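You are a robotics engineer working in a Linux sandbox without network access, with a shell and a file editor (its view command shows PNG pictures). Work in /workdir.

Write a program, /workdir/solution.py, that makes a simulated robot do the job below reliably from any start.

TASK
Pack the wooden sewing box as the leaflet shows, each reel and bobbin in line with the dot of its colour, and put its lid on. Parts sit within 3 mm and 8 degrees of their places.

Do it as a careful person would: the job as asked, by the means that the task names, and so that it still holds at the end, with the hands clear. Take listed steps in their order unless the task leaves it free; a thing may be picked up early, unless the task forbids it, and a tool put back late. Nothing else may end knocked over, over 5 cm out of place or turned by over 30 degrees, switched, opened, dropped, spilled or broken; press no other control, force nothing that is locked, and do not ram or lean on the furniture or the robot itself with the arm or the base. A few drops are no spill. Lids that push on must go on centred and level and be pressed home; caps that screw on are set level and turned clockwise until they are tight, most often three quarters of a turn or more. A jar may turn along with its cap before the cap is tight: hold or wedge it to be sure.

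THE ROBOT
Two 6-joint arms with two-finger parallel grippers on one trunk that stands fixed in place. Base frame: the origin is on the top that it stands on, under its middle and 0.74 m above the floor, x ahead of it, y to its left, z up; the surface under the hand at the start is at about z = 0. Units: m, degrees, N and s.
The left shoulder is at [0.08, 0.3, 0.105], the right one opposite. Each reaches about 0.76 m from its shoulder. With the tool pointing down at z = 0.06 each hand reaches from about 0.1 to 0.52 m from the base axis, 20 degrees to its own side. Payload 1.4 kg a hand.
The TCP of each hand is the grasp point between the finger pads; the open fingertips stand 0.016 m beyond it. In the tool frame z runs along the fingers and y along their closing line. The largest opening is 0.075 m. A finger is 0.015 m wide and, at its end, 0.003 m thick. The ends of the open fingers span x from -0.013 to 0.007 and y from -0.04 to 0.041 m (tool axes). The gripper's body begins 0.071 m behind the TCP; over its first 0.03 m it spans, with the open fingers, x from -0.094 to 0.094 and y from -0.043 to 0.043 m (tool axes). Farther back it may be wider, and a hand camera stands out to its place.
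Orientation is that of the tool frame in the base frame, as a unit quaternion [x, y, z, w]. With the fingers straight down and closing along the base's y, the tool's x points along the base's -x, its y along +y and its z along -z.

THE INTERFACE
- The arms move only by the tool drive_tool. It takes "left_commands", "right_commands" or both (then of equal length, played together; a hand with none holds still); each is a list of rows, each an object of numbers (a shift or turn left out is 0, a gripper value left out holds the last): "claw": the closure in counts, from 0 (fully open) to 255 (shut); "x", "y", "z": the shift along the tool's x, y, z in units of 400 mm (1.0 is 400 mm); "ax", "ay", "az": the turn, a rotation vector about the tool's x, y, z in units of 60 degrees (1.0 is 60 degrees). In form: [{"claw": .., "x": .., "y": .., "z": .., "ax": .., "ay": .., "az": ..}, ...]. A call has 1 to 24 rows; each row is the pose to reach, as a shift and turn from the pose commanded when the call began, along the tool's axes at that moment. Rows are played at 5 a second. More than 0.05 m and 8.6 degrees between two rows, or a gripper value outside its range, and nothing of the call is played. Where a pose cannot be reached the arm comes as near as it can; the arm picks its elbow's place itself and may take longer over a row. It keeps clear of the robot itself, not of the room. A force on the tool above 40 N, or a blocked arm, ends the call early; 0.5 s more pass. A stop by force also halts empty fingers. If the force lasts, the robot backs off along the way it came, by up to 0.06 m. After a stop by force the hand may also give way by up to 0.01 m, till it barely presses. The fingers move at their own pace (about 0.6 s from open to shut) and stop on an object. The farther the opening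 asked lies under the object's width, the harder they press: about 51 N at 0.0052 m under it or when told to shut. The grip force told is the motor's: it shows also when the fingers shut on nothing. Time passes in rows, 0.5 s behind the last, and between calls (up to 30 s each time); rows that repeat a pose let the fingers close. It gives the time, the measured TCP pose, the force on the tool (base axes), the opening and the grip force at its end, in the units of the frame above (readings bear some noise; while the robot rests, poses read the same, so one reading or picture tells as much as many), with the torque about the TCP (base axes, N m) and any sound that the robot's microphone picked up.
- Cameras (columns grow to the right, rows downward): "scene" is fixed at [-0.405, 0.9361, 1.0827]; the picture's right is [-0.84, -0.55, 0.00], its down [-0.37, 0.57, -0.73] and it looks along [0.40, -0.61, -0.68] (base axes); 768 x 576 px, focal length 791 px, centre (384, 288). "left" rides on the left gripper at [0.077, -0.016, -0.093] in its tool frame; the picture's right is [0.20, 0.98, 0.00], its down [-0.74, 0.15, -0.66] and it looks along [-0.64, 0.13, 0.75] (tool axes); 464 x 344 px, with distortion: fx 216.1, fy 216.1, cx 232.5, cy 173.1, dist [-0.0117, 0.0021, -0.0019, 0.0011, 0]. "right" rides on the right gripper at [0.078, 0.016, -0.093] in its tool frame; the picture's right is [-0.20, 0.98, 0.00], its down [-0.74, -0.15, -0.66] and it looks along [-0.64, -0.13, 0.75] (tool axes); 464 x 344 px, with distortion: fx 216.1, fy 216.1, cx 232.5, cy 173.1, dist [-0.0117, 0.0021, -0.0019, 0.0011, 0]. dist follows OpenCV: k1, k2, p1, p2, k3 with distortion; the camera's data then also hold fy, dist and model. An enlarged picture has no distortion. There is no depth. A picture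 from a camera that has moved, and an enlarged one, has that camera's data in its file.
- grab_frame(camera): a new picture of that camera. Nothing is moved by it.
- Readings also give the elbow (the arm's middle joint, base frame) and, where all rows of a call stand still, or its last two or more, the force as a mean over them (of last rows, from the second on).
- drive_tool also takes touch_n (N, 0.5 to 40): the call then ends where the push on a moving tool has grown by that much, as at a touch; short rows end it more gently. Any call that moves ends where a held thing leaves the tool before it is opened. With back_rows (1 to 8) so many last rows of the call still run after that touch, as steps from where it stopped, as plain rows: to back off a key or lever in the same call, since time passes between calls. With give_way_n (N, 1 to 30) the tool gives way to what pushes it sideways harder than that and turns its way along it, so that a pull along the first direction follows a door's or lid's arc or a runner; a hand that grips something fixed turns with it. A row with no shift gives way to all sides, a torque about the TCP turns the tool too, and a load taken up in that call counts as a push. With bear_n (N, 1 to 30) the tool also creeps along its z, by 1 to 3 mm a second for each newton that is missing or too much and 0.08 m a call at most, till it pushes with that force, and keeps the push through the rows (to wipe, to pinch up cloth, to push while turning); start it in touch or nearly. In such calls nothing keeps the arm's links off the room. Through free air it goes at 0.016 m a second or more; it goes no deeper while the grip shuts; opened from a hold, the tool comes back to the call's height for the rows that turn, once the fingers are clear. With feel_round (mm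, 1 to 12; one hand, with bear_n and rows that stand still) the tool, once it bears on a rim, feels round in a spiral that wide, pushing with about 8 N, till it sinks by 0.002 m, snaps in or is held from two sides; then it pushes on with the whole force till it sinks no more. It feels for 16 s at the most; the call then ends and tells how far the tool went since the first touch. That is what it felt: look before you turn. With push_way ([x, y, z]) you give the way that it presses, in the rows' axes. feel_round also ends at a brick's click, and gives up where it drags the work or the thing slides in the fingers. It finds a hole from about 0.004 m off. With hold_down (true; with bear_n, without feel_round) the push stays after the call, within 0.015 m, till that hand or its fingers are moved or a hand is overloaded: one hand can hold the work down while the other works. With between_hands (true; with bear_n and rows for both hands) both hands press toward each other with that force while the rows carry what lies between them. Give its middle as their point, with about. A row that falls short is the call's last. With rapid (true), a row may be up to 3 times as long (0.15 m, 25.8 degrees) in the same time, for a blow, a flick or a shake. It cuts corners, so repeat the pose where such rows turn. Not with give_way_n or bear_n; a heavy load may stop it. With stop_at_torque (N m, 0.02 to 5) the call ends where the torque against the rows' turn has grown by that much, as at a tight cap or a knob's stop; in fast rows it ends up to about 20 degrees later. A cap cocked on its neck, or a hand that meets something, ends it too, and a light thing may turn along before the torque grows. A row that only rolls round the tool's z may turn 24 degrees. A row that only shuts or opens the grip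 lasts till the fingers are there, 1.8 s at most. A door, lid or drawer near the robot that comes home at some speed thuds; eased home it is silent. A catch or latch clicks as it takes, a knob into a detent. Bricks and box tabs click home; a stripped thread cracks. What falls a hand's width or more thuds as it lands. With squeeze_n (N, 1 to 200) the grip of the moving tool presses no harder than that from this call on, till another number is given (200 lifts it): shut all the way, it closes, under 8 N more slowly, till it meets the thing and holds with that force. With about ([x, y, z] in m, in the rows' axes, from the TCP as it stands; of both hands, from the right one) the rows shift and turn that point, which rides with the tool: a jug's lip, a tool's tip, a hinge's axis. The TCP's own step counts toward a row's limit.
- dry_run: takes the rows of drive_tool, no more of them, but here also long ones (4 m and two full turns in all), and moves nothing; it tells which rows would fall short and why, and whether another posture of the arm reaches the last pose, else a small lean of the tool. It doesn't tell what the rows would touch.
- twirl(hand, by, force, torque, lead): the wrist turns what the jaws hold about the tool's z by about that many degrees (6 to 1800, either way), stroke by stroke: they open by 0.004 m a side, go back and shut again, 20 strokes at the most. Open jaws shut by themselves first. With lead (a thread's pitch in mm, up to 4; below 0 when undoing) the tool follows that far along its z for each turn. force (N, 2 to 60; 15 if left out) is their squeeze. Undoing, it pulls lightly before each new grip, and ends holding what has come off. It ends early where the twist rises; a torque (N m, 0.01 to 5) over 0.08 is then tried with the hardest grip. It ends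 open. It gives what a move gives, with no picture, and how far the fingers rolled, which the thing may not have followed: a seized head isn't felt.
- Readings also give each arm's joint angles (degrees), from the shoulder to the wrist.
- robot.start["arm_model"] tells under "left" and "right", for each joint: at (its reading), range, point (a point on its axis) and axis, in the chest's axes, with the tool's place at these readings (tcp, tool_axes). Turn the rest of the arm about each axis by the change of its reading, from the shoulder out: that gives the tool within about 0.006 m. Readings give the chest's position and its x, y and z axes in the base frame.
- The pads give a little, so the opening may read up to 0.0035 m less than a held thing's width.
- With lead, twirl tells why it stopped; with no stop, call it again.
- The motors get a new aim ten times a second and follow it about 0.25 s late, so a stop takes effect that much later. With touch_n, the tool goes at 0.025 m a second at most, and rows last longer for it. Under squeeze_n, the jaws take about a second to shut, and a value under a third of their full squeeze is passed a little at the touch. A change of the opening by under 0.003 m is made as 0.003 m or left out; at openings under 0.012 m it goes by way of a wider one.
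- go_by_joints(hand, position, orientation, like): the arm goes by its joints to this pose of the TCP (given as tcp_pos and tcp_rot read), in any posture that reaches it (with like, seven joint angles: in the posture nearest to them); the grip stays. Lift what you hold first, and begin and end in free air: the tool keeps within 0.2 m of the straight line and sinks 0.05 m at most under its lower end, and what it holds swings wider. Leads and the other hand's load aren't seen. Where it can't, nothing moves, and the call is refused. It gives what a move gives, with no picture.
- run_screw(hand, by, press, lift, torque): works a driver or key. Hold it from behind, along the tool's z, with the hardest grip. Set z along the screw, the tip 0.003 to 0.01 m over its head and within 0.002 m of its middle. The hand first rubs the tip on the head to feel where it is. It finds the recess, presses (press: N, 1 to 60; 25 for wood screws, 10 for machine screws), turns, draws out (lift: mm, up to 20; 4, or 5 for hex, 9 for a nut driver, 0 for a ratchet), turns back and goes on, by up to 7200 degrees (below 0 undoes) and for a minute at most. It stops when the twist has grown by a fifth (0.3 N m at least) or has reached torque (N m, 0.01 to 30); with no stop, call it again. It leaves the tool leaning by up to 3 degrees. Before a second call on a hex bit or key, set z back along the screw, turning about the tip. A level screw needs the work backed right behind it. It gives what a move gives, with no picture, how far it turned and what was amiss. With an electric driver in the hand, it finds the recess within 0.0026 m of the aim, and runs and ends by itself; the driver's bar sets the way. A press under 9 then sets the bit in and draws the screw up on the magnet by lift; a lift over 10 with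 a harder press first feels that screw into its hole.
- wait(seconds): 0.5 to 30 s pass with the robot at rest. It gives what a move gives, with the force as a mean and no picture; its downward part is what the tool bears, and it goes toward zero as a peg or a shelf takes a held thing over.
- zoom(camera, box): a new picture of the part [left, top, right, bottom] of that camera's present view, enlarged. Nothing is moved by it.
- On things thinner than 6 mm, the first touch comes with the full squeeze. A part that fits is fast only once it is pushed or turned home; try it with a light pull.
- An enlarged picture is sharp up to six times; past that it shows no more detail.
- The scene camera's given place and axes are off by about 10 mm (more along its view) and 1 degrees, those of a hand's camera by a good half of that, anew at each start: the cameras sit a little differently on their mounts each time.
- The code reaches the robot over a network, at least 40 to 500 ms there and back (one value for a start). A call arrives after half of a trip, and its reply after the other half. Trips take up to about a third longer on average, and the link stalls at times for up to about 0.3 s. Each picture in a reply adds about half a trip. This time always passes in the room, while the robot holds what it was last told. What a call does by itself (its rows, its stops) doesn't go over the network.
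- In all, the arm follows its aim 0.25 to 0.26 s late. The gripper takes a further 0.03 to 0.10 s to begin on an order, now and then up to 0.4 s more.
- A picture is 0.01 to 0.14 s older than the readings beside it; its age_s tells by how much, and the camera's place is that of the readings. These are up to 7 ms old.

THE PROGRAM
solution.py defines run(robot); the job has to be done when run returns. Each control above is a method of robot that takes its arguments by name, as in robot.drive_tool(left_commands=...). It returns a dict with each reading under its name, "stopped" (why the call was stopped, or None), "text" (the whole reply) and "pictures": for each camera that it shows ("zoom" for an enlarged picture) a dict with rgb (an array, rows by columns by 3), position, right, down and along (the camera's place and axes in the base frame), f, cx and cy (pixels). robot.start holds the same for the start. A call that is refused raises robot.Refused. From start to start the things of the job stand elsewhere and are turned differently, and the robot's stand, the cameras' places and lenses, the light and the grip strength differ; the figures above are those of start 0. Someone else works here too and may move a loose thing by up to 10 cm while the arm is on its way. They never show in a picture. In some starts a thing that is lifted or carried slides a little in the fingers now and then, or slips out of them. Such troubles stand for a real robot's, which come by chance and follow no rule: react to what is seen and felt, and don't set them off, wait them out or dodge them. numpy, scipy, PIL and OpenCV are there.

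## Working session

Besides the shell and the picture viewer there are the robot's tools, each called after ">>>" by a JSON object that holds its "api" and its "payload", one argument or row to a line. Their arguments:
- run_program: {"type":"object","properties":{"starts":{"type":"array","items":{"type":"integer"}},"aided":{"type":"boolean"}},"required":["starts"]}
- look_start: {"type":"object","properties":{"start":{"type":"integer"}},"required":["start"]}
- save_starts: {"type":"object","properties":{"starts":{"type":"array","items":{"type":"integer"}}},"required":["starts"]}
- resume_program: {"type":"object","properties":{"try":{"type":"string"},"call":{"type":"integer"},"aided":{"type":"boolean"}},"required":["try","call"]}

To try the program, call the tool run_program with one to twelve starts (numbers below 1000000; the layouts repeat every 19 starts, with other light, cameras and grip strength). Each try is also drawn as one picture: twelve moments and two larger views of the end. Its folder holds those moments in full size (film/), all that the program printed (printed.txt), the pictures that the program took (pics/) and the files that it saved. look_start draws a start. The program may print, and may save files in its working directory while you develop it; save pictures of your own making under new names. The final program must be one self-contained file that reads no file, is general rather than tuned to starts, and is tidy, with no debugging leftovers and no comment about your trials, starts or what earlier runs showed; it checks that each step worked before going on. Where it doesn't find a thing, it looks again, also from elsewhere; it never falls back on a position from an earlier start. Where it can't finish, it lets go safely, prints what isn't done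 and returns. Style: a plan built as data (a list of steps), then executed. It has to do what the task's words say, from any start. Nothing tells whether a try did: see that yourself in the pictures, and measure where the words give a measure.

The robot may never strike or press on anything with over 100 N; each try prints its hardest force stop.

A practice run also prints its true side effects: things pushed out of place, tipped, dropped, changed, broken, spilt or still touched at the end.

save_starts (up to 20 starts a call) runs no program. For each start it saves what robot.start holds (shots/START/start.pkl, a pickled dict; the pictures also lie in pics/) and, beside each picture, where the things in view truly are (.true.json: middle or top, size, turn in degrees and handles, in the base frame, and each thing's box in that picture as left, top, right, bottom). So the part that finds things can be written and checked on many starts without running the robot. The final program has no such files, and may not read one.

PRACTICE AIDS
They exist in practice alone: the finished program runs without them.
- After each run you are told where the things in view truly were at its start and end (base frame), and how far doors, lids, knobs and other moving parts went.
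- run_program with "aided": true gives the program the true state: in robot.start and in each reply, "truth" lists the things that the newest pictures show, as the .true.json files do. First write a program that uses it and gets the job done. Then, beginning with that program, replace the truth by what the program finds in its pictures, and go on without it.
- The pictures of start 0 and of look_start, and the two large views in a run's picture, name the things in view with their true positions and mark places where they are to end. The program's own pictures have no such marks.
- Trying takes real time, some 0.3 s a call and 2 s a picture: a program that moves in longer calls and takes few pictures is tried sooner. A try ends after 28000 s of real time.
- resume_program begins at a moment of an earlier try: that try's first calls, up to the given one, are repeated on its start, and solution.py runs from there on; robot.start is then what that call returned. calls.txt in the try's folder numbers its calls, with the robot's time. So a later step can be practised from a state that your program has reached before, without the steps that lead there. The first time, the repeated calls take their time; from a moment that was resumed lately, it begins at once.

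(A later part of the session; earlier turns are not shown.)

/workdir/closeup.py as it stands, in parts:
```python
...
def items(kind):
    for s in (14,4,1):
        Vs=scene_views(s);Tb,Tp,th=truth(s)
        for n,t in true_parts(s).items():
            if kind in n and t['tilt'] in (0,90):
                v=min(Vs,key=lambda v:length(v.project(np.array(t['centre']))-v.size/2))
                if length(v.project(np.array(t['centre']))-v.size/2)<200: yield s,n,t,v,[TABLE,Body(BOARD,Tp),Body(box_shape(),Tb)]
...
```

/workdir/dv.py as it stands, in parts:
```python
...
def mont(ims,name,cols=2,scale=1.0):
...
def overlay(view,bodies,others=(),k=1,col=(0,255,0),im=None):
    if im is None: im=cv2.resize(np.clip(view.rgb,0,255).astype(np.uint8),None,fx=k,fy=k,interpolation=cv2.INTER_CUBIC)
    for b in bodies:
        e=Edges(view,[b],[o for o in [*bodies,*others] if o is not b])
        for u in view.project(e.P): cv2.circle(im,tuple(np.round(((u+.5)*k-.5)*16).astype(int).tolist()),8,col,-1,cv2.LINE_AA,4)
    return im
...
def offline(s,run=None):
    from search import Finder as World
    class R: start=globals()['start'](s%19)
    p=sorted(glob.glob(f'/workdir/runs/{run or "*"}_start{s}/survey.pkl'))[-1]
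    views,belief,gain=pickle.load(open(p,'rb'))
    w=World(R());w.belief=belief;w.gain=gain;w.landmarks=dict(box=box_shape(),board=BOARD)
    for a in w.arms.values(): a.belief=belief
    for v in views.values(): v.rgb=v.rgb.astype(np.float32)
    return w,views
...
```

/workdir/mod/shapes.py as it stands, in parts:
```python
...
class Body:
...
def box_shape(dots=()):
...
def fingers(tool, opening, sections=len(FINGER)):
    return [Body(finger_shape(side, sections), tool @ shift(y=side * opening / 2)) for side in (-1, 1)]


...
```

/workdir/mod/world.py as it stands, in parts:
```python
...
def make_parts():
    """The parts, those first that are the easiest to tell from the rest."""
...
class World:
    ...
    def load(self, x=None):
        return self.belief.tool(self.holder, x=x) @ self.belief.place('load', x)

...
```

>>> {"api": "run_program", "payload": {
  "starts": [3,5,2,1]
}}

```text
start 3: the program crashed; ended at 536 s after 411 calls; force stops 0; side effects: none; picture: runs/017_start3/film.png
truly, at the start (base frame, m): wooden sewing box middle [0.392, 0.233, 0.034], turned -89.0 degrees; cotton reel middle [0.522, -0.092, 0.022], turned 2.0 degrees; plastic bobbin middle [0.3, -0.195, 0.006], turned 71.0 degrees; cotton reel middle [0.349, -0.156, 0.028], turned -169.0 degrees; plastic bobbin middle [0.323, 0.024, 0.012], turned 91.0 degrees; cotton reel middle [0.435, 0.028, 0.028], turned -90.0 degrees; plastic bobbin middle [0.081, -0.132, 0.006], turned -105.0 degrees; cotton reel middle [0.435, -0.034, 0.028], turned -90.0 degrees; plastic bobbin middle [0.187, 0.032, 0.006], turned -115.0 degrees; cotton reel middle [0.39, -0.094, 0.028], turned 174.0 degrees; plastic bobbin middle [0.338, -0.044, 0.012], turned -122.0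 degrees; pink tape measure middle [0.124, -0.021, 0.009], turned -153.0 degrees; green pincushion middle [0.315, -0.096, 0.026], turned -90.0 degrees; brass thimble middle [0.418, 0.066, 0.011], turned -17.0 degrees; purple needle tube middle [0.451, -0.096, 0.032], turned 14.0 degrees; blue marking chalk middle [0.375, 0.028, 0.026], turned -90.0 degrees
truly, at the end (base frame, m): wooden sewing box middle [0.392, 0.233, 0.034], turned -89.0 degrees; cotton reel middle [0.44, 0.342, 0.03], turned 54.0 degrees; plastic bobbin middle [0.19, -0.024, 0.006], turned 44.0 degrees; cotton reel middle [0.441, 0.305, 0.03], turned 159.0 degrees; plastic bobbin middle [0.335, 0.304, 0.038], turned -144.0 degrees; cotton reel middle [0.442, 0.269, 0.03], turned -57.0 degrees; plastic bobbin middle [0.335, 0.267, 0.038], turned 8.0 degrees; cotton reel middle [0.436, -0.034, 0.028], turned -90.0 degrees; plastic bobbin middle [0.187, 0.032, 0.006], turned -115.0 degrees; cotton reel middle [0.391, -0.094, 0.028], turned 174.0 degrees; plastic bobbin middle [0.339, -0.044, 0.012], turned -122.0 degrees; pink tape measure middle [0.39, 0.268, 0.017], turned -83.0 degrees; green pincushion middle [0.445, 0.134, 0.028], turned -96.0 degrees; brass thimble middle [0.418, 0.066, 0.011], turned -17.0 degrees; purple needle tube middle [0.358, 0.152, 0.028], turned 28.0 degrees; blue marking chalk middle [0.332, 0.13, 0.034], turned -87.0 degrees
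Traceback (most recent call last):
  File "solution.py", line 13, in run
    w.take(p,w.goal(p));w.put(w.goal(p))
    ~~~~~~^^^^^^^^^^^^^
  File "/workdir/mod/skills.py", line 70, in take
    above = self.study(part, move.hand)
  File "/workdir/mod/skills.py", line 49, in study
    sighting = Sighting(view, part.body, self.scenery(view, part), part.kind.colour, spread((4, 4, 1.5), (4, 4, 4)))
  File "/workdir/mod/vision.py", line 249, in __init__
    rough = Body(body.shape, Patch(view, body, others, colour).search(cov)[0])
                             ~~~~~^^^^^^^^^^^^^^^^^^^^^^^^^^^^
  File "/workdir/mod/vision.py", line 224, in __init__
    alike = np.isin(backdrop, [PAINTS.index(p) for p in (colour, *ALIKE.get(colour, ()))])
                               ~~~~~~~~~~~~^^^
ValueError: 'wood' is not in list

start 5: the program crashed; ended at 650 s after 442 calls; force stops 0; side effects: none; picture: runs/017_start5/film.png
truly, at the start (base frame, m): wooden sewing box middle [0.32, 0.138, 0.034], turned -90.0 degrees; cotton reel middle [0.436, -0.179, 0.028], turned -93.0 degrees; plastic bobbin middle [0.211, -0.222, 0.006], turned -73.0 degrees; cotton reel middle [0.375, -0.258, 0.028], turned -90.0 degrees; plastic bobbin middle [0.339, -0.123, 0.012], turned -90.0 degrees; cotton reel middle [0.44, -0.007, 0.015], turned -3.0 degrees; plastic bobbin middle [0.096, -0.171, 0.006], turned -87.0 degrees; cotton reel middle [0.373, -0.206, 0.028], turned -90.0 degrees; plastic bobbin middle [0.3, -0.098, 0.012], turned 85.0 degrees; cotton reel middle [0.435, -0.258, 0.028], turned -90.0 degrees; plastic bobbin middle [0.319, -0.293, 0.009], turned -74.0 degrees; pink tape measure middle [0.09, -0.044, 0.009], turned 8.0 degrees; green pincushion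 middle [0.315, -0.196, 0.026], turned -90.0 degrees; brass thimble middle [0.348, -0.074, 0.017], turned 174.0 degrees; purple needle tube middle [0.435, -0.219, 0.032], turned -31.0 degrees; blue marking chalk middle [0.375, -0.072, 0.026], turned -90.0 degrees
truly, at the end (base frame, m): wooden sewing box middle [0.32, 0.138, 0.034], turned -90.0 degrees; cotton reel middle [0.371, 0.246, 0.03], turned 2.0 degrees; plastic bobbin middle [0.264, 0.246, 0.038], turned 48.0 degrees; cotton reel middle [0.371, 0.21, 0.03], turned -48.0 degrees; plastic bobbin middle [0.268, 0.224, 0.042], turned 165.0 degrees; cotton reel middle [0.37, 0.172, 0.03], turned 46.0 degrees; plastic bobbin middle [0.1, -0.09, 0.006], turned -92.0 degrees; cotton reel middle [0.372, -0.206, 0.028], turned -90.0 degrees; plastic bobbin middle [0.299, -0.098, 0.012], turned 85.0 degrees; cotton reel middle [0.435, -0.258, 0.028], turned -90.0 degrees; plastic bobbin middle [0.319, -0.294, 0.009], turned -73.0 degrees; pink tape measure middle [0.09, -0.044, 0.009], turned 8.0 degrees; green pincushion middle [0.372, 0.039, 0.028], turned -86.0 degrees; brass thimble middle [0.326, 0.039, 0.037], turned 100.0 degrees; purple needle tube middle [0.294, 0.038, 0.034], turned 135.0 degrees; blue marking chalk middle [0.258, 0.035, 0.034], turned -91.0 degrees
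Traceback (most recent call last):
  File "solution.py", line 13, in run
    w.take(p,w.goal(p));w.put(w.goal(p))
    ~~~~~~^^^^^^^^^^^^^
  File "/workdir/mod/skills.py", line 70, in take
    above = self.study(part, move.hand)
  File "/workdir/mod/skills.py", line 49, in study
    sighting = Sighting(view, part.body, self.scenery(view, part), part.kind.colour, spread((4, 4, 1.5), (4, 4, 4)))
  File "/workdir/mod/vision.py", line 249, in __init__
    rough = Body(body.shape, Patch(view, body, others, colour).search(cov)[0])
                             ~~~~~^^^^^^^^^^^^^^^^^^^^^^^^^^^^
  File "/workdir/mod/vision.py", line 224, in __init__
    alike = np.isin(backdrop, [PAINTS.index(p) for p in (colour, *ALIKE.get(colour, ()))])
                               ~~~~~~~~~~~~^^^
ValueError: 'wood' is not in list

start 2: the program ran to its end; ended at 676 s after 399 calls; force stops 0; side effects: none; picture: runs/017_start2/film.png
truly, at the start (base frame, m): wooden sewing box middle [0.369, 0.227, 0.034], turned 92.0 degrees; cotton reel middle [0.435, -0.096, 0.028], turned -90.0 degrees; plastic bobbin middle [0.281, -0.19, 0.01], turned 84.0 degrees; cotton reel middle [0.375, -0.158, 0.028], turned -90.0 degrees; plastic bobbin middle [0.413, 0.023, 0.012], turned 104.0 degrees; cotton reel middle [0.307, 0.007, 0.028], turned -77.0 degrees; plastic bobbin middle [0.194, 0.064, 0.006], turned 98.0 degrees; cotton reel middle [0.435, -0.034, 0.028], turned -90.0 degrees; plastic bobbin middle [0.245, 0.042, 0.012], turned -120.0 degrees; cotton reel middle [0.371, -0.077, 0.028], turned 51.0 degrees; plastic bobbin middle [0.315, -0.158, 0.012], turned -90.0 degrees; pink tape measure middle [0.141, 0.049, 0.009], turned -94.0 degrees; green pincushion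 middle [0.315, -0.096, 0.026], turned -90.0 degrees; brass thimble middle [0.46, -0.2, 0.011], turned 24.0 degrees; purple needle tube middle [0.436, -0.16, 0.032], turned -32.0 degrees; blue marking chalk middle [0.375, 0.028, 0.026], turned -90.0 degrees
truly, at the end (base frame, m): wooden sewing box middle [0.369, 0.227, 0.034], turned 92.0 degrees; cotton reel middle [0.323, 0.117, 0.03], turned -133.0 degrees; plastic bobbin middle [0.282, -0.19, 0.01], turned 84.0 degrees; cotton reel middle [0.321, 0.154, 0.03], turned -120.0 degrees; plastic bobbin middle [0.427, 0.158, 0.038], turned 122.0 degrees; cotton reel middle [0.32, 0.192, 0.03], turned -33.0 degrees; plastic bobbin middle [0.426, 0.194, 0.038], turned 84.0 degrees; cotton reel middle [0.436, -0.034, 0.028], turned -90.0 degrees; plastic bobbin middle [0.246, 0.042, 0.012], turned -121.0 degrees; cotton reel middle [0.372, -0.077, 0.028], turned 51.0 degrees; plastic bobbin middle [0.316, -0.158, 0.012], turned -90.0 degrees; pink tape measure middle [0.372, 0.193, 0.017], turned -56.0 degrees; green pincushion middle [0.314, 0.326, 0.028], turned 27.0 degrees; brass thimble middle [0.36, 0.327, 0.037], turned 29.0 degrees; purple needle tube middle [0.392, 0.32, 0.044], turned 113.0 degrees; blue marking chalk middle [0.437, 0.329, 0.038], turned -88.0 degrees

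start 1: the program ran to its end; ended at 376 s after 221 calls; force stops 0; side effects: kit bobbin black is still touched; picture: runs/017_start1/film.png
truly, at the start (base frame, m): wooden sewing box middle [0.314, 0.195, 0.034], turned -166.0 degrees; cotton reel middle [0.435, -0.096, 0.028], turned -90.0 degrees; plastic bobbin middle [0.246, -0.169, 0.012], turned 125.0 degrees; cotton reel middle [0.388, -0.109, 0.028], turned 11.0 degrees; plastic bobbin middle [0.424, 0.009, 0.012], turned 125.0 degrees; cotton reel middle [0.487, -0.224, 0.015], turned -180.0 degrees; plastic bobbin middle [0.189, -0.157, 0.006], turned 98.0 degrees; cotton reel middle [0.435, -0.034, 0.028], turned -90.0 degrees; plastic bobbin middle [0.151, 0.01, 0.006], turned -131.0 degrees; cotton reel middle [0.435, -0.158, 0.028], turned -90.0 degrees; plastic bobbin middle [0.315, -0.158, 0.012], turned -90.0 degrees; pink tape measure middle [0.283, 0.005, 0.015], turned -4.0 degrees; green pincushion middle [0.329, -0.111, 0.026], turned 77.0 degrees; brass thimble middle [0.396, -0.066, 0.017], turned 108.0 degrees; purple needle tube middle [0.379, -0.218, 0.008], turned -1.0 degrees; blue marking chalk middle [0.375, 0.028, 0.026], turned -90.0 degrees
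truly, at the end (base frame, m): wooden sewing box middle [0.314, 0.195, 0.034], turned -166.0 degrees; cotton reel middle [0.461, -0.063, 0.028], turned -89.0 degrees; plastic bobbin middle [0.405, 0.275, 0.038], turned -87.0 degrees; cotton reel middle [0.395, 0.164, 0.03], turned 85.0 degrees; plastic bobbin middle [0.096, 0.455, 0.127], turned 144.0 degrees; cotton reel middle [0.359, 0.155, 0.03], turned 98.0 degrees; plastic bobbin middle [0.333, 0.257, 0.038], turned 76.0 degrees; cotton reel middle [0.435, -0.034, 0.028], turned -90.0 degrees; plastic bobbin middle [0.151, 0.01, 0.006], turned -131.0 degrees; cotton reel middle [0.435, -0.158, 0.028], turned -90.0 degrees; plastic bobbin middle [0.315, -0.158, 0.012], turned -90.0 degrees; pink tape measure middle [0.283, 0.005, 0.015], turned -4.0 degrees; green pincushion middle [0.329, -0.111, 0.026], turned 77.0 degrees; brass thimble middle [0.396, -0.066, 0.017], turned 108.0 degrees; purple needle tube middle [0.379, -0.218, 0.008], turned -1.0 degrees; blue marking chalk middle [0.375, 0.028, 0.026], turned -90.0 degrees
```

```bash
cd /workdir; cat runs/017_start3/dev.txt; echo; cat runs/017_start1/dev.txt
```

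```text
survey 51 58.4 114 []
red reel 51 58.4 114
  study 0.91 0.63 1.00 [-1.5 -0.7  1.6] tilt 0.4
  take left cost 0.3 room 17.4 above 0.9
  down [-0.1  0.1 -0.6]
  grip 28.8 30.0
  load 0.84 0.53 1.00 [-0.3  0.2 -0.1] [-0.  -0.6 -1.2]
  put cost 0.1 room 9.8 True
  load 0.86 0.64 1.00 [ 0.1 -0.  -0.1] [0.  0.  0.3]
  miss [-0.5  0.7 -0.7] [0.  0.2 0.2] seen [-0.1 -0.3  0. ] 0.64
  miss [-0.  -0.6 -0.1] [-0.   0.2 -0.1] seen [-0.1 -0.4 -0.1] 0.67
  miss [-0.6  0.7 -0.4] [ 0.1 -0.   0.1] seen [0.3 0.8 0.4] 0.67
  miss [ 1.2 -0.8  1. ] [-0.1 -0.3 -0.3] seen [-0.1 -0.6 -0.2] 0.67
  miss [-1.4  0.9 -1.2] [0.1 0.3 0.1] seen [ 0.1 -0.3  0.2] 0.66
  miss [ 2.  -0.3  1.7] [-0.  -0.3  0.2] seen [ 0.2  0.2 -0. ] 0.66
  in 19.1 [-0.4  0.8 17.3] [-3.3 -1.1 -1.3]
  in 0.0 [-0.6  1.2  0.9] [0.5 0.3 0.7]
  seat 0.91 0.72 1.00 [ 0.8  0.7 -0.5] tilt 1.0
white reel 88 116.8 233
  study 0.94 0.49 0.54 [ 2.3  1.2 -0.2] tilt 1.8
  take right cost 5.1 room 10.6 above 1.0
  down [-2.  -0.  -7.2]
  grip 28.8 30.0
  load 0.72 0.40 0.94 [1.9 1.6 2.4] [ 0.9 -1.7  0.5]
  put cost 4.5 room 22.8 False
white reel 107 150.2 299
  study 0.95 0.50 1.00 [ 0.8 -2.2  0.8] tilt 0.1
  take left cost 0.4 room 94.9 above 0.8
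  down [ 0.3 -1.5  0.8]
  grip 28.8 30.0
  load 0.84 0.57 0.99 [-1.8  0.2 -1.3] [ 0.2 -0.6  0.6]
  put cost 0.3 room 7.6 True
  load 0.87 0.68 0.91 [ 0.1 -0.  -0.2] [ 0.2 -0.1 -0.8]
  miss [1.8 0.6 0.9] [ 0.1  0.1 -0.1] seen [ 0.6 -0.2  0.3] 0.69
  miss [-0.1 -0.2  1.1] [0.2 0.  0. ] seen [0.2 0.2 0.1] 0.72
  in 19.1 [-0.5  0.4 18.2] [ 0.7 -0.6  0.5]
  in 0.0 [-0.7  0.8  0.5] [-0.2  0.2  0.4]
  seat 0.91 0.68 0.72 [-0.4  0.3  0.9] tilt 0.7
black reel 137 191.9 379
  study 0.89 0.67 1.00 [-1.5 -0.9  0.4] tilt 0.2
  take left cost 1.2 room 28.0 above -0.1
  down [ 0.5  0.6 -3.6]
  grip 28.8 30.0
  load 0.88 0.50 1.00 [-0.4  0.2 -1.6] [ 0.9 -0.5  0.3]
  put cost 1.6 room 2.3 True
  load 0.92 0.65 0.89 [ 0.2 -0.  -0.4] [-0.8 -0.3 -1.7]
  miss [-0.2  0.8 -1.7] [-0.3  0.2 -0.1] seen [ 0.9  0.3 -0. ] 0.74
  miss [-0.4 -0.3 -0. ] [-0.   0.1 -0.1] seen [ 0.3 -0.5  0.2] 0.73
  in 19.1 [ 0.8  0.1 20.1] [ 0.3 -0.4 -0.2]
  in 0.0 [-0.5 -0.4  0.3] [-3.8 -0.7 -0.1]
  seat 0.92 0.86 0.61 [0.1 0.3 0.4] tilt 0.5
red bobbin 162 224.9 447
  study 0.96 0.36 1.00 [-2.7 -4.5  2.5] tilt 1.3
  take left cost 1.2 room 42.0 above 2.9
  down [0.7 0.7 4.7]
  grip 19.6 20.0
  load 0.85 0.33 0.97 [-0.8  0.1 -3.6] [-0.6 -4.  -1.8]
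  put cost 0.2 room 6.3 True
  approach no free way for the left arm
  put cost 0.3 room 6.3 True
  load 0.84 0.54 0.97 [-1.1  0.2  1.1] [-0.1  1.9  2.3]
  miss [ 1.3 -1.2 -0.7] [1.8 0.3 0.1] seen [0.5 0.3 0. ] 0.67
  miss [-0.5  0.3  0.2] [ 0.1 -0.1 -0.1] seen [ 0.2  0.2 -0.1] 0.69
  miss [ 0.5 -0.3 -1. ] [-0.1 -0.1 -0.1] seen [ 0.5  0.1 -0. ] 0.70
  miss [0.1 0.2 0.8] [-0.2 -0.   0. ] seen [0.4 0.1 0. ] 0.67
  in 2.1999999999999997 [ 0.4 -0.4  7.1] [-0.7 -1.7  3.3]
  pressed [-0.6 -1.2 -2.6] [-0.5 -0.2 12.3]
  after [-1.5  0.3 -0.6] [-0.9 -0.2 -2.2]
  seat 0.96 0.66 0.98 [-0.3 -0.1 -0.6] tilt 0.7
white bobbin 196 264.9 540
  study 0.78 0.53 1.00 [-0.3 -0.9  1.2] tilt 0.2
  take right cost 5.5 room 4.8 above 0.1
  down [-0.2  0.6  0.9]
  grip 19.6 20.0
  load 0.79 0.50 0.90 [-1.2  1.5  1.9] [ 0.2 -0.4 -0.3]
  put cost 4.5 room 18.3 False
white bobbin 217 302.3 609
  study 0.97 0.08 0.87 [-12.7  -4.6  -0.9] tilt 4.3
  take left cost 0.6 room 10.1 above -0.9
  study 0.53 0.07 1.00 [ 2.1  2.4 -2.9] tilt 5.3
TROUBLE the white bobbin is not where it was
black bobbin 230 322.6 643
  study 0.93 0.32 1.00 [ 2.2  1.2 -0.5] tilt 4.4
  take left cost 0.3 room 15.6 above -0.5
  down [-0.2 -0.4  2. ]
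  grip 19.2 20.0
  load 0.95 0.48 0.97 [-1.   0.3  0.2] [ 0.4 -0.5  0.1]
  put cost 0.3 room 6.8 True
  load 0.67 0.17 0.99 [-0.7  1.   1.8] [-1.2 -0.9 -0.3]
  miss [ 0.3 -0.5  0.3] [ 0.2 -0.1  0.1] seen [ 0.5 -0.8 -0.2] 0.65
  miss [-0.5  1.2 -0.7] [ 0.1  0.1 -0.1] seen [ 0.3 -0.2 -0.1] 0.63
  miss [0.4 0.7 1. ] [0.  0.1 0.1] seen [ 0.2  0.  -0.2] 0.63
  miss [-1.2 -0.7 -1. ] [-0.2  0.   0.2] seen [ 0.4 -0.9  0.1] 0.62
  miss [ 0.8  0.6 -0.2] [ 0.1 -0.  -0.2] seen [ 0.2  0.1 -0.1] 0.64
  miss [-0.  -2.   0.6] [-0.1 -0.1 -0.1] seen [ 0.2 -0.9 -0.2] 0.65
  in 2.1999999999999997 [-0.1  0.5  4.8] [-0.1 -2.2  1.7]
  pressed [-0.8  2.4 -2.5] [ 0.5  0.3 14.6]
  after [-1.4  1.8 -0.7] [-0.6 -2.6 -2.3]
  seat 0.77 0.57 0.98 [-0.4  0.6  0. ] tilt 2.9
tape measure 265 363.2 735
  approach no free way for the left arm
  approach no free way for the left arm
  study 0.94 0.38 1.00 [-3.5  3.   2.3] tilt 2.0
  take left cost 2.2 room 19.5 above 3.0
  down [ 0.5  0.2 -0.9]
  grip 44.4 48.0
  load 0.94 0.34 0.99 [-4.3  0.4  2.7] [-0.1  0.1 -1.4]
  put cost 1.3 room 8.6 True
  load 0.62 0.75 0.99 [ 0.1 -0.1 -0.5] [ 0.7 -0.6  1.7]
  miss [ 0.5 -0.4  0.1] [-0.2 -0.5 -0.1] seen [-0.  -0.3 -0.2] 0.64
  miss [ 0.  -0.2 -0.4] [ 0.2 -0.1 -0.1] seen [ 0.1 -0.2  0.3] 0.63
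  in 0.0 [-0.1  0.9  1.7] [ 0.3 -1.2  0.6]
  seat 0.79 0.76 0.91 [ 0.1  0.7 -0.1] tilt 0.2
pincushion 299 400.9 805
  study 0.88 0.27 1.00 [ 2.1 -2.8 -0.3] tilt 3.3
  take left cost 1.3 room 27.3 above -0.9
  down [ 0.7 -0.5  2.6]
  grip 38.8 40.0
  load 0.89 0.34 1.00 [ 1.  -0.1 -2.6] [ 0.5 -2.5  0.6]
  put cost 1.8 room 3.3 True
  load 0.89 0.48 1.00 [-0.3  0.2  0.2] [-0.2 -0.4  0.5]
  miss [-0.5 -0.9  0. ] [-0.3 -0.  -0.3] seen [-0.4 -0.2  0.1] 0.73
  miss [0.3 0.9 0.3] [ 0.1 -0.2  0. ] seen [-0.   0.3 -0.5] 0.73
  miss [-0.3  0.7 -0.6] [-0.  -0.1 -0. ] seen [-0.1  0.4 -0.1] 0.73
  miss [ 0.3 -0.5  0.2] [ 0.  -0.   0.2] seen [-0.1  0.6 -0.2] 0.74
  miss [ 0.9 -0.3  0.2] [-0.  -0.1  0.1] seen [-0.1  0.1  0. ] 0.74
  miss [-0.1  0.5 -0.5] [ 0.1  0.2 -0.1] seen [-0.1  0.5 -0.1] 0.70
  in 0.5999999999999999 [-0.4 -0.2  1.1] [-0.8  0.  -0.8]
  in 0.0 [-0.4 -0.6  0.6] [-2.5  0.2  0.6]
  seat 0.87 0.45 0.94 [-0.3 -0.8  0.2] tilt 2.4
thimble 332 440.7 886
  study 0.67 0.84 0.15 [1.  1.7 0. ] tilt 1.9
TROUBLE the thimble is not where it was
chalk 337 447.5 897
  study 0.98 0.80 0.89 [-1.8 -1.4  0.3] tilt 2.0
  take left cost 0.9 room 46.2 above -0.9
  down [1.6 0.5 0.8]
  grip 7.2 8.0
  load 0.90 0.38 0.72 [-1.9  0.5 -0.2] [ 0.6 -1.4 -1.5]
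  put cost 0.4 room 6.1 True
  load 0.83 0.83 0.74 [-1.5 -0.1  0.8] [-0.6  0.3  1.5]
  miss [ 0.1 -0.8 -1.2] [ 0.6 -0.7 -1.3] seen [-0.3  0.4 -0.1] 0.80
  miss [0.4 0.2 1.5] [-0.1 -0.1 -0.1] seen [0.2 0.3 0.4] 0.80
  in 6.4 [ 0.1 -0.5 11.1] [-0.3 -0.4  5.6]
  in 0.0 [-0.3 -0.8 10.4] [-1.5 -0.1  8.9]
  seat 0.73 0.27 0.96 [2.2 0.4 4.3] tilt 2.3
needle tube 362 476.1 965
  study 0.79 0.45 1.00 [-1.1 -0.4 -0.2] tilt 0.7
  take left cost 0.9 room 14.9 above 0.6
  down [ 1.   1.5 -3.6]
  grip 15.2 16.0
  load 0.77 0.37 0.92 [-0.9 -0.2 -3.1] [-1.2 -6.1 -2.5]
  put cost 0.3 room 9.5 True
  load 0.81 0.40 0.90 [ 0.8 -0.6  0.9] [-0.8  9.1 -0.4]
  miss [-3.   3.3  0.1] [ 8.2  3.9 -0.1] seen [-0.5  0.4  0.3] 0.75
  miss [0.2 2.6 0. ] [ 0.5 -0.1  0.1] seen [-0.2  1.  -0.1] 0.75
  miss [ 1.  -1.1  0.2] [-0.  -0.1 -0. ] seen [-0.4 -0.3  0. ] 0.70
  miss [-1.5 -0.6  0.4] [-0.   0.1 -0.1] seen [-0.1  0.1 -0.1] 0.73
  miss [ 1.3  1.3 -1.8] [-0.1 -0.   0. ] seen [-0.   0.7 -0.1] 0.71
  miss [ 0.5 -0.2  0.1] [-0.   0.   0.2] seen [-0.3 -0.  -0.1] 0.75
  in 8.6 [-0.  -0.5 16.3] [-0.7  0.6  5.2]
  in 0.0 [-0.3 -2.2 14.4] [-4.6  3.  14.7]
  seat 0.52 0.18 0.81 [ 4.3 -6.3 -2.7] tilt 14.7
divider 395 513.9 1063
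  study 0.71 0.34 0.59 [ 8.5 -3.9  1. ] tilt 5.8
  take left cost 3.9 room 26.5 above -0.0
  study 0.03 0.18 0.90 [18.9 -4.2  2.3] tilt 18.3
TROUBLE the divider is not where it was
lid 405 526.4 1093

survey 45 65.1 120 []
red reel 45 65.1 120
  study 0.93 0.84 1.00 [ 1.  -0.1 -1.3] tilt 90.0
  take right cost 7.0 room 7.0 above -1.4
  down [-0.4  1.8  3.3]
  grip 28.0 30.0
  load 0.91 0.71 0.98 [-1.9 -0.   0.3] [ 0.8 -0.1  0.5]
  put cost 5.6 room 25.0 False
red reel 63 110.9 196
  study 0.93 0.68 1.00 [5.2 0.  2.2] tilt 0.3
  take left cost 0.3 room 58.5 above 2.2
  down [ 1.2 -0.7  2.7]
  grip 28.8 30.0
  load 0.92 0.62 1.00 [-2.   0.1 -1.5] [ 1.  -0.4  0.6]
  put cost 0.2 room 9.8 True
  load 0.86 0.66 1.00 [ 0.2 -0.  -0.3] [-0.1 -0.  -0.1]
  miss [-0.2  0.6  0.9] [-0.2 -0.  -0.1] seen [ 0.2  0.9 -0.3] 0.81
  miss [0.2 0.1 0.3] [ 0.  -0.1 -0.1] seen [ 0.  -0.1 -0.2] 0.80
  in 19.1 [-0.1  0.8 18. ] [-3.6  0.7 -0.6]
  in 0.0 [-0.4 -0.6  0.4] [-0.2  0.   1.6]
  seat 0.83 0.75 1.00 [ 0.6 -0.3 -0.1] tilt 0.6
white reel 93 160.4 291
  study 0.30 0.02 0.97 [-2.   3.   0.6] tilt 10.6
TROUBLE the white reel is not where it was
black reel 98 168.7 305
  study 0.82 0.75 1.00 [-0.8 -0.5 -0.1] tilt 0.3
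  take left cost 1.1 room 11.1 above 0.5
  down [ 0.3 -0.4 -2.6]
  grip 28.5 30.0
  load 0.92 0.67 1.00 [-2.5  0.2 -1.6] [ 0.5 -0.7 -0.1]
  put cost 0.9 room 3.7 True
  load 0.79 0.70 0.92 [-0.1 -0.  -0. ] [-0.  -0.3  0.2]
  miss [-0.9 -0.6 -0.9] [ 0.1  0.1 -0.1] seen [-0.6 -0.3  0. ] 0.68
  miss [-0.5 -0.4 -1.2] [ 0.2 -0.1 -0.2] seen [-0.5 -0.3  0. ] 0.68
  miss [0.1 0.6 0.5] [0.  0.1 0.2] seen [-0.3  0.2 -0.1] 0.71
  miss [ 0.1  0.  -0.2] [-0.2  0.  -0.1] seen [-0.4 -0.3 -0.3] 0.70
  in 19.1 [ 0.7 -0.  24.5] [-0.1 -1.1  3.7]
  in 0.0 [ 0.4  0.4 -0. ] [-0.3 -0.2  2. ]
  seat 0.80 0.85 0.65 [-0.   0.6  0.2] tilt 0.7
red bobbin 127 212.5 400
  study 0.93 0.49 1.00 [-1.   2.1  1.9] tilt 2.0
  take left cost 0.7 room 22.1 above 1.8
  down [ 0.7 -1.2  2.2]
  grip 19.0 20.0
  load 0.91 0.35 0.95 [ 2.8 -0.2 -3.1] [ 1.5  1.6 -0.5]
  put cost 0.9 room 6.3 True
  load 0.93 0.55 0.95 [-0.7  0.1  0.8] [-0.6 -0.7  1.2]
  miss [ 1.   0.2 -1.1] [ 0.6 -0.7 -0.2] seen [-0.6 -0.6 -0.1] 0.68
  miss [-0.2  0.5  0.1] [ 0.  -0.1  0.3] seen [ 0.3  0.1 -0. ] 0.67
  miss [ 0.4 -0.3  0.9] [-0. -0.  0.] seen [-0.1 -0.5 -0.1] 0.69
  in 2.1999999999999997 [-0.1  0.2  4.8] [ 0.1 -0.7  4.2]
  pressed [ 0.3  0.3 -0.5] [ 0.7  0.2 15.1]
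  after [-1.4  0.3  0.9] [-0.9 -1.   0.6]
  seat 0.95 0.78 0.98 [ 0.1  1.  -0.1] tilt 0.9
white bobbin 155 256.2 489
  study 0.92 0.58 0.98 [ 1.9 -0.1 -1.1] tilt 0.1
  take left cost 1.6 room 7.8 above 0.3
  down [-0.9  0.4  0.1]
  grip 19.2 20.0
  load 0.88 0.30 0.94 [-0.3 -0.4 -2.9] [0.5 0.1 1.9]
  put cost 1.2 room 5.4 True
  load 0.51 0.41 0.93 [-2.1  0.2  2.5] [-0.1  0.9 -0.2]
  miss [ 2.4 -0.4 -1.5] [-0.4  0.8 -0.3] seen [ 0.  -0.8 -0.1] 0.66
  miss [0.  2.1 0.9] [ 0.3 -0.1  0.2] seen [ 0.4 -0.3 -0.3] 0.62
  miss [ 0.  -1.6  0.4] [-0.2  0.  -0.3] seen [ 0.1 -0.6 -0.1] 0.64
  miss [ 0.5 -0.3 -0.4] [ 0.  -0.1  0.2] seen [ 0.  -0.3 -0.1] 0.61
  miss [-0.6  1.8 -1.2] [ 0.2  0.2 -0.1] seen [ 0.2  0.3 -0.2] 0.65
  miss [ 0.4 -0.9  0.1] [-0.2 -0.2  0. ] seen [ 0.1 -0.4 -0.1] 0.65
  in 2.1999999999999997 [0.7 0.  6. ] [-0.9 -1.1  2.2]
  pressed [-2.4 -0.  -1.8] [-0.6 -0.1 16. ]
  after [-0.6 -0.9  0.1] [-2.7 -0.1  0.6]
  seat 0.61 0.40 1.00 [-1.  -0.   0.5] tilt 0.7
black bobbin 191 314.9 639
  study 0.84 0.47 1.00 [ 0.4 -1.2  1.8] tilt 2.1
  take left cost 1.0 room 5.7 above 2.3
  down [-0.3  1.2 -0.1]
  grip 19.0 20.0
  load 0.90 0.44 0.93 [ 2.6 -0.8 -3.3] [0.7 3.6 0.8]
  put cost 5.9 room 18.3 False
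black bobbin 209 350.2 707
  study 0.88 0.45 1.00 [-0.3 -0.1  1.4] tilt 2.7
  take left cost 0.3 room 18.3 above 1.4
  down [-0.  -1.   0.4]
  grip 19.0 20.0
  load 0.91 0.43 0.92 [ 1.4 -0.7 -4.2] [-0.1 -0.4  0.5]
  put cost inf room 0.0 True
TROUBLE no grip fits
```

```bash
cd /workdir && cat runs/017_start5/dev.txt | grep -v "  miss" ; echo; cat runs/017_start2/dev.txt | grep -v "  miss"
```

```text
survey 44 59.7 116 []
red reel 44 59.7 116
  study 0.94 0.57 1.00 [0.6 0.4 0.8] tilt 89.9
  take left cost 17.4 room 4.2 above 0.5
  study 0.97 0.69 0.99 [-0.2 -0.   0.3] tilt 89.8
  take left cost 13.6 room 4.2 above 0.4
  down [ 0.6  1.4 -0.7]
  grip 29.2 30.0
  load 0.87 0.67 1.00 [ 0.3 -0.2 -0.3] [ 0.4  0.1 -1.4]
  put cost 10.8 room 12.5 False
red reel 71 127.6 234
  study 0.96 0.79 1.00 [1.6 2.  0.2] tilt 89.8
  take left cost 2.8 room 57.5 above 0.3
  down [ 0.8 -2.4  1.8]
  grip 28.6 30.0
  load 0.89 0.57 0.99 [-3.  -0.3 -0.7] [0.2 0.5 0.4]
  put cost 1.3 room 6.5 True
  load 0.84 0.73 1.00 [-0.1  0.2 -0.1] [-0.6 -0.5 -0.5]
  in 19.1 [-0.2  0.5 20.9] [ 0.  -0.3 -0.2]
  in 0.0 [ 0.4 -0.1  3.1] [-2.4  0.6  3.4]
  seat 0.78 0.73 0.99 [ 1.3  0.  -0.4] tilt 1.8
white reel 107 173.9 335
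  study 0.90 0.38 1.00 [ 1.7 -1.  -1.8] tilt 1.0
  take left cost 1.8 room 11.3 above -0.8
  down [-0.2  0.7 -0.2]
  grip 29.2 30.0
  load 0.69 0.30 1.00 [-3.3  0.8 -1.8] [ 1.2  0.3 -0.4]
  put cost 4.7 room 0.0 True
  load 0.53 0.31 1.00 [-2.7  1.   2.3] [-0.1 -0.1 -0.1]
  in 19.1 [-0.5  2.2 19.6] [-1.1  1.3  0.6]
  in 0.0 [-0.1  0.8  0.5] [ 1.1 -1.9  0.1]
  seat 0.66 0.66 1.00 [ 0.2 -0.8  0.1] tilt 0.2
black reel 135 215.3 434
  study 0.89 0.74 1.00 [-3.3  1.7  0.4] tilt 0.2
  take right cost 4.6 room 11.7 above 0.2
  down [-0.1  0.1  0.6]
  grip 28.9 30.0
  load 0.84 0.56 1.00 [-0.7 -0.2 -1.9] [ 0.1 -1.4 -0.6]
  put cost 4.4 room 18.2 False
black reel 154 250.5 503
  study 0.86 0.70 1.00 [-2.6  0.   1. ] tilt 0.1
  take left cost 0.5 room 29.2 above 1.0
  down [ 0.8 -0.9  0.5]
  grip 28.6 30.0
  load 0.81 0.57 0.98 [-1.9  0.  -0.8] [ 0.5 -0.2 -0.4]
  put cost 0.3 room 7.2 True
  load 0.96 0.68 0.97 [-0.1 -0.   0.1] [ 0.  -0.   0.2]
  in 19.1 [-0.  -0.  18.1] [-3.6  0.3 -1.4]
  in 0.0 [0.7 0.3 0.7] [-0.2 -0.3  0.6]
  seat 0.94 0.84 0.71 [0.5 0.6 0. ] tilt 0.1
red bobbin 192 302.5 615
  approach no free way for the left arm
  study 0.26 0.00 1.00 [11.9 -2.3  0.8] tilt 1.0
TROUBLE the red bobbin is not where it was
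white bobbin 206 322.1 647
  study 0.97 0.43 1.00 [-1.7  0.3  0.9] tilt 0.2
  take right cost 4.2 room 4.8 above 0.1
  down [-0.8 -0.3  0.1]
  grip 19.4 20.0
  load 0.84 0.37 0.99 [-1.3 -0.3  0.6] [-0.3  2.  -0.3]
  put cost 1.2 room 5.8 True
  load 0.50 0.56 0.99 [-0.9 -0.1  1.2] [-1.9 -2.4 -2.4]
  in 2.1999999999999997 [-0.8  2.5  6.7] [-0.3  0.7  0.3]
  pressed [-2.4 -0.3 -4.2] [ 1.4  0.6 14.7]
  after [-2.   2.8  0.6] [ 0.1 -1.3 -1.5]
  seat 0.59 0.53 1.00 [-0.5 -1.   1.2] tilt 1.4
black bobbin 240 370.2 761
  approach no free way for the left arm
  study 0.88 0.65 1.00 [ 0.4  1.  -1. ] tilt 0.2
  take left cost 1.2 room 7.3 above -0.3
  down [ 0.4 -0.1  1.2]
  grip 19.7 20.0
  load 0.90 0.59 0.96 [-2.7  0.3  0.3] [-0.2 -1.1 -1.1]
  put cost 0.5 room 5.8 True
  load 0.91 0.58 0.95 [ 0.5 -0.1 -0.5] [-0.1  0.3 -1. ]
  in 2.1999999999999997 [-0.4  0.4  8.7] [ 0.8 -0.6  7.7]
  pressed [-1.5  1.5  5.3] [-0.4  0.2 18.8]
  after [-0.5  0.5  7.8] [-1.8  0.5  2.3]
  seat 0.84 0.31 0.72 [ 2.6  0.7 -7.7] tilt 6.3
tape measure 282 427.0 881
TROUBLE no free way for the left arm
pincushion 286 427.0 885
  study 0.90 0.32 1.00 [-1.4  2.1  2.1] tilt 1.4
  take left cost 1.2 room 16.7 above 0.9
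  down [ 1.2 -0.3  1.3]
  grip 38.6 40.0
  load 0.91 0.40 0.99 [-4.1 -0.1 -0.4] [-0.2 -3.6  1.6]
  put cost 1.3 room 4.6 True
  load 0.89 0.38 1.00 [-0.4  0.5  1.6] [ 0.6  0.6 -1.2]
  in 0.5999999999999999 [ 1.5 -1.8  1.1] [ 1.1 -1.  -0.2]
  in 0.0 [ 1.5 -1.7 -0.1] [ 1.7 -0.3  0.9]
  seat 0.91 0.43 0.94 [ 1.1 -0.5  1.2] tilt 4.7
thimble 309 463.2 965
  study 0.93 0.28 0.96 [ 1.7  1.6 -3.7] tilt 2.8
  take left cost 2.3 room 5.5 above -2.9
  down [ 1.3 -0.5  2.7]
  grip 16.2 18.0
  load 0.83 0.39 0.96 [-2.3  0.3 -2.9] [ 1.  -0.3 -0.4]
  put cost 2.0 room 1.8 True
  load 0.91 0.39 0.95 [ 1.2 -0.3 -1.2] [-0.   0.3  0.2]
  in 5.0 [ 0.6 -0.4  6.2] [-0.4  0.   0.8]
  in 0.0 [-0.3  0.1 -0.3] [-0.5 -1.1  1. ]
  seat 0.91 0.66 1.00 [-0.6  0.5 -0.3] tilt 2.1
chalk 336 499.6 1049
  study 0.86 0.70 0.96 [ 0.6  3.2 -0.1] tilt 4.0
  take right cost 0.8 room 40.6 above -0.5
  down [-0.8  0.2  0.1]
  grip 7.3 8.0
  load 0.77 0.33 0.86 [2.  0.1 2.2] [ 0.6 -9.  -0.8]
  put cost 1.4 room 8.9 True
  load 0.61 0.78 0.72 [ 0.1 -0.5 -0.5] [-1.4 11.8  1.3]
  in 6.4 [-0.5  0.3  8.3] [ 0.3 -0.5  2. ]
  in 0.0 [-0.3  0.4  8. ] [1.  0.3 6.2]
  seat 0.95 0.55 0.55 [ 5.3  1.  -2.7] tilt 5.7
needle tube 372 549.8 1156
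  study 0.87 0.36 1.00 [-0.2  0.3  0.9] tilt 5.1
  take right cost 0.5 room 7.4 above 0.0
  down [0.2 0.7 1. ]
  grip 14.9 16.0
  load 0.85 0.33 0.98 [ 2.1 -0.3  5.8] [ 0.1 -7.1  1. ]
  put cost 0.4 room 12.9 True
  load 0.70 0.23 0.99 [ 1.2  0.5 -1.3] [0.5 3.8 0.3]
  in 8.6 [-1.3  0.4  7.8] [0.5 0.  0.2]
  in 0.0 [-0.7 -0.   0.9] [0.8 0.6 1.4]
  seat 0.68 0.54 0.92 [ 0.5 -0.2  0.6] tilt 0.2
divider 406 595.1 1252
  study 0.47 0.65 0.68 [ 1.3  1.4 -1. ] tilt 3.3
  take right cost 0.9 room 68.7 above -1.3
  down [-0.9  0.6  1.2]
  grip 4.3 5.0
  load 0.83 0.07 0.82 [ 1.1 -0.4  0.8] [ 1.2  1.1 -1.9]
  put cost 0.4 room 11.3 True
  load 0.68 0.88 0.78 [-0.1 -0.2 -1.6] [-0.2  0.7  0.5]
  in 39.1 [-0.9 -0.2 38.9] [ 1.1 -0.2  3.7]
  in 0.0 [ 1.   0.8 26.6] [-2.5 -0.4 15.3]
  seat 0.34 0.50 0.39 [0.3 1.2 1.8] tilt 3.5
lid 435 637.2 1363

survey 45 67.6 133 []
red reel 45 67.6 133
  study 0.87 0.67 1.00 [ 0.3 -2.3 -0.4] tilt 0.2
  take left cost 0.2 room 36.1 above 0.2
  down [ 1.3 -1.1  4.5]
  grip 28.6 30.0
  load 0.81 0.58 1.00 [-1.2  0.1 -2. ] [ 0.5 -0.5  0.9]
  put cost 0.1 room 10.8 True
  load 0.83 0.60 1.00 [-0.1  0.  -0.4] [-0.1 -0.7  0.9]
  in 19.1 [-0.3 -0.2 19.6] [-0.9  0.1  0.5]
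  in 0.0 [-0.2  0.1  0.3] [ 0.  -0.9  2.1]
  seat 0.93 0.75 1.00 [ 0.1  0.4 -0.1] tilt 0.6
white reel 74 137.0 252
  study 0.91 0.43 1.00 [ 1.7  0.7 -1.1] tilt 1.3
  take left cost 1.2 room 8.6 above -0.4
  down [ 1.7 -0.1  3.6]
  grip 29.0 30.0
  load 0.86 0.43 1.00 [-2.1  0.3 -1.2] [ 0.1 -1.7 -0.2]
  put cost 0.6 room 6.7 True
  load 0.88 0.50 1.00 [ 0.3 -0.1 -0.7] [ 0.1 -0.4  0. ]
  in 19.1 [-1.  -0.5 18.1] [-0.5  0.3  0. ]
  in 0.0 [-0.5 -0.8  1.8] [-1.5  0.1  1. ]
  seat 0.80 0.79 0.97 [0.5 0.1 0.2] tilt 0.2
black reel 107 189.8 367
  study 0.88 0.72 1.00 [-0.9  0.4  0.1] tilt 0.2
  take left cost 1.2 room 29.6 above 0.3
  down [ 1.  -1.1  3.2]
  grip 29.2 30.0
  load 0.90 0.64 1.00 [-3.7  0.1 -2.3] [ 0.1 -0.4 -0.3]
  put cost 0.6 room 5.7 True
  load 0.91 0.67 0.89 [ 0.1 -0.  -0.3] [-0.6 -0.2 -0.9]
  in 19.1 [-0.2 -0.1 20.6] [-1.  -0.1  0.1]
  in 0.0 [-0.4 -0.6 -0.6] [-1.1 -0.1  1.1]
  seat 0.91 0.86 0.56 [ 0.6 -0.  -0.5] tilt 0.1
red bobbin 136 236.4 464
  study 0.95 0.58 1.00 [0.1 0.3 1. ] tilt 0.9
  take left cost 0.5 room 11.6 above 0.7
  down [ 0.1 -0.5  1.5]
  grip 19.2 20.0
  load 0.81 0.34 0.97 [ 0.8 -0.2 -3.3] [-0.5 -2.1 -1.2]
  put cost 1.0 room 6.8 True
  load 0.87 0.48 0.97 [-0.3  0.   0.3] [-0.  -0.3  1.4]
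  in 2.1999999999999997 [-0.2  0.3  6.8] [ 0.  -0.9  3.3]
  pressed [-1.3 -1.4 -1.2] [-0.8 -0.5 14.6]
  after [-1.1 -1.2  1.4] [ 2.7 -2.1  1.3]
  seat 0.96 0.54 0.98 [ 0.1 -0.5 -0.2] tilt 0.6
white bobbin 168 288.7 589
TROUBLE no grip fits
black bobbin 168 288.7 593
  study 0.78 0.34 1.00 [-2.2  1.8  3.7] tilt 4.0
  take left cost 0.5 room 9.1 above 3.7
  down [ 0.1  0.3 -0.4]
  grip 19.6 20.0
  load 0.82 0.36 0.96 [-3.8  0.1  0.5] [1.7 1.4 0.4]
  put cost 0.9 room 6.3 True
  load 0.70 0.40 0.95 [ 0.6 -0.3 -0.3] [-1.2 -5.  -0.8]
  in 2.1999999999999997 [0.5 0.1 7.9] [ 0.  -0.9  3.2]
  pressed [-0.5 -0.2 -2.3] [-0.7 -0.1 13.3]
  after [-1.2 -1.2 -0.1] [-1.5  1.   0.4]
  seat 0.70 0.35 0.99 [-0.3  0.3  0.6] tilt 2.7
tape measure 201 346.2 730
  study 0.96 0.47 1.00 [-1.2  2.7  1. ] tilt 0.5
  take left cost 0.3 room 49.0 above 1.6
  down [ 0.7 -0.1  0.9]
  grip 45.4 48.0
  load 0.91 0.44 0.99 [-0.9  0.1 -2.3] [ 0.3 -0.5  0.4]
  put cost 0.1 room 16.4 True
  load 0.81 0.83 0.99 [ 0.  -0.   0.1] [ 0.2  0.3 -1.1]
  in 0.0 [-0.4  0.7  0.9] [ 0.5 -0.5  0.6]
  seat 0.87 0.79 1.00 [ 0.2  0.2 -0.2] tilt 0.1
pincushion 225 386.1 800
  study 0.74 0.54 1.00 [0.7 1.1 2.9] tilt 2.1
  take left cost 1.1 room 25.8 above 2.4
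  down [1.6 0.3 3.3]
  grip 38.8 40.0
  load 0.73 0.45 0.99 [ 0.9 -0.3 -2.8] [ 0.7  1.  -0.5]
  put cost 0.5 room 5.7 True
  load 0.65 0.79 1.00 [-0.4  0.4  0.5] [-1.6 -3.8 -0.4]
  in 0.5999999999999999 [-0.2  0.3  2.8] [-0.5 -0.5  2.6]
  in 0.0 [-0.3  0.3  2.5] [ 0.6 -0.1  4.4]
  seat 0.71 0.76 1.00 [-3.2  2.7  5.4] tilt 9.1
thimble 256 439.8 911
  study 0.81 0.65 1.00 [ 1.7  1.1 -0.9] tilt 0.2
  take right cost 5.9 room 7.8 above -0.8
  down [-0.   0.4  0.1]
  grip 16.6 18.0
  load 0.91 0.42 0.95 [ 0.3 -0.2 -0.7] [0.  0.  0.4]
  put cost 5.2 room 42.3 False
thimble 275 482.6 988
  study 0.96 0.52 1.00 [-1.7 -1.8  0.6] tilt 0.3
  take left cost 1.1 room 42.3 above 0.6
  down [ 0.4 -0.9  0.5]
  grip 16.7 18.0
  load 0.94 0.42 0.97 [-2.   0.  -1.8] [ 0.2 -0.3 -1.6]
  put cost 1.6 room 3.3 True
  load 0.90 0.62 0.97 [ 0.2 -0.1 -0.4] [-0.  -0.2  0.3]
  in 5.0 [0.2 1.  5.5] [-0.3 -0.4  0.4]
  in 0.0 [-0.2  1.  -0. ] [ 0.2 -0.2  0.5]
  seat 0.99 0.66 1.00 [0.3 0.9 0.2] tilt 0.2
chalk 307 537.3 1099
  study 0.92 0.60 0.96 [-0.9 -1.4 -1.1] tilt 2.2
  take left cost 0.9 room 45.1 above -1.5
  down [ 0.5  1.  -0.7]
  grip 7.2 8.0
  load 0.95 0.50 0.76 [-0.4  0.1 -1.8] [ 0.1 -1.8 -0.8]
  put cost 0.4 room 6.1 True
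  load 0.69 0.81 0.57 [-1.8  0.4  4.7] [0.4 2.  0. ]
  in 6.4 [-0.1  1.3  8.9] [0.2 0.1 3.3]
  in 0.0 [0.1 0.2 8.3] [ 1.3 -0.9 10.7]
  seat 0.65 0.10 0.58 [-1.7  1.4 -4. ] tilt 7.7
needle tube 333 581.2 1207
  study 0.98 0.70 1.00 [-0.2  0.4 -0.3] tilt 0.3
  take left cost 1.6 room 31.9 above 0.3
  down [ 0.3  0.9 -4.4]
  grip 15.0 16.0
  load 0.73 0.62 0.92 [-2.4 -0.1 -1.8] [-0.4 -0.6 -0.9]
  put cost 0.7 room 6.6 True
  load 0.65 0.46 0.90 [-0.2 -0.3  2.6] [-1.   8.4 -0.3]
  in 8.6 [ 0.5  0.7 13.3] [ 1.9 -1.6  3.6]
  in 0.0 [ 0.8  1.2 12.7] [-1.8 -5.2 12.4]
  seat 0.75 0.36 0.88 [-0.8  3.7  4.8] tilt 10.1
divider 361 629.1 1308
  study 0.66 0.45 0.43 [ 2.  -1.1  0.3] tilt 3.9
  take left cost 7.6 room 9.5 above -0.3
  study 0.50 0.59 0.18 [-1.2  1.   0.6] tilt 1.4
TROUBLE the divider is not where it was
lid 372 651.9 1343
  approach no free way for the left arm
  approach no free way for the left arm
  approach no free way for the left arm
  approach no free way for the left arm
  approach no free way for the left arm
  approach no free way for the left arm
TROUBLE no grip on the lid
```

```bash
cd /workdir && cat > dd.py <<'EOF'
from dv import *
from world import make_parts
PARTS={p.name:p for p in make_parts()}
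def rd(path):
    v,name,T,st=pickle.load(open(path,'rb'));v.rgb=v.rgb.astype(np.float32)
    others=[TABLE,STAND,POSTS,Body(LEAFLET,st['leaflet']),Body(box_shape(st['threads']),st['box']),Body(BOARD,st['board'])]+[Body(PARTS[n].kind.shape,t) for n,t in st['parts'].items() if n!=name]
    if v.name in SIDE: others+=[Body(PALM,v.tool),*fingers(v.tool,v.opening)]
    return v,PARTS[name],T,others,st
def pics(pats,name='a',cols=4,k=1,ov=True):
    fs=[f for p in pats for f in sorted(glob.glob('/workdir/runs/'+p))];ims=[]
    for f in fs:
        v,p,T,o,st=rd(f)
        im=overlay(v,[Body(p.kind.shape,T)] if ov else [],o,k)
        cv2.putText(im,f.split('runs/')[1].replace('start','s')[:-4],(2,12),0,0.4,(255,0,255),1);ims.append(im)
    mont(ims,name,cols)
EOF
export OMP_NUM_THREADS=1; python -c "
from dd import *
pics(['017_start[352]/*load_needle*','017_start[352]/*load_chalk*'],cols=4)"; ls runs/017_start3/*.pkl | wc -l
```

```text
67
```

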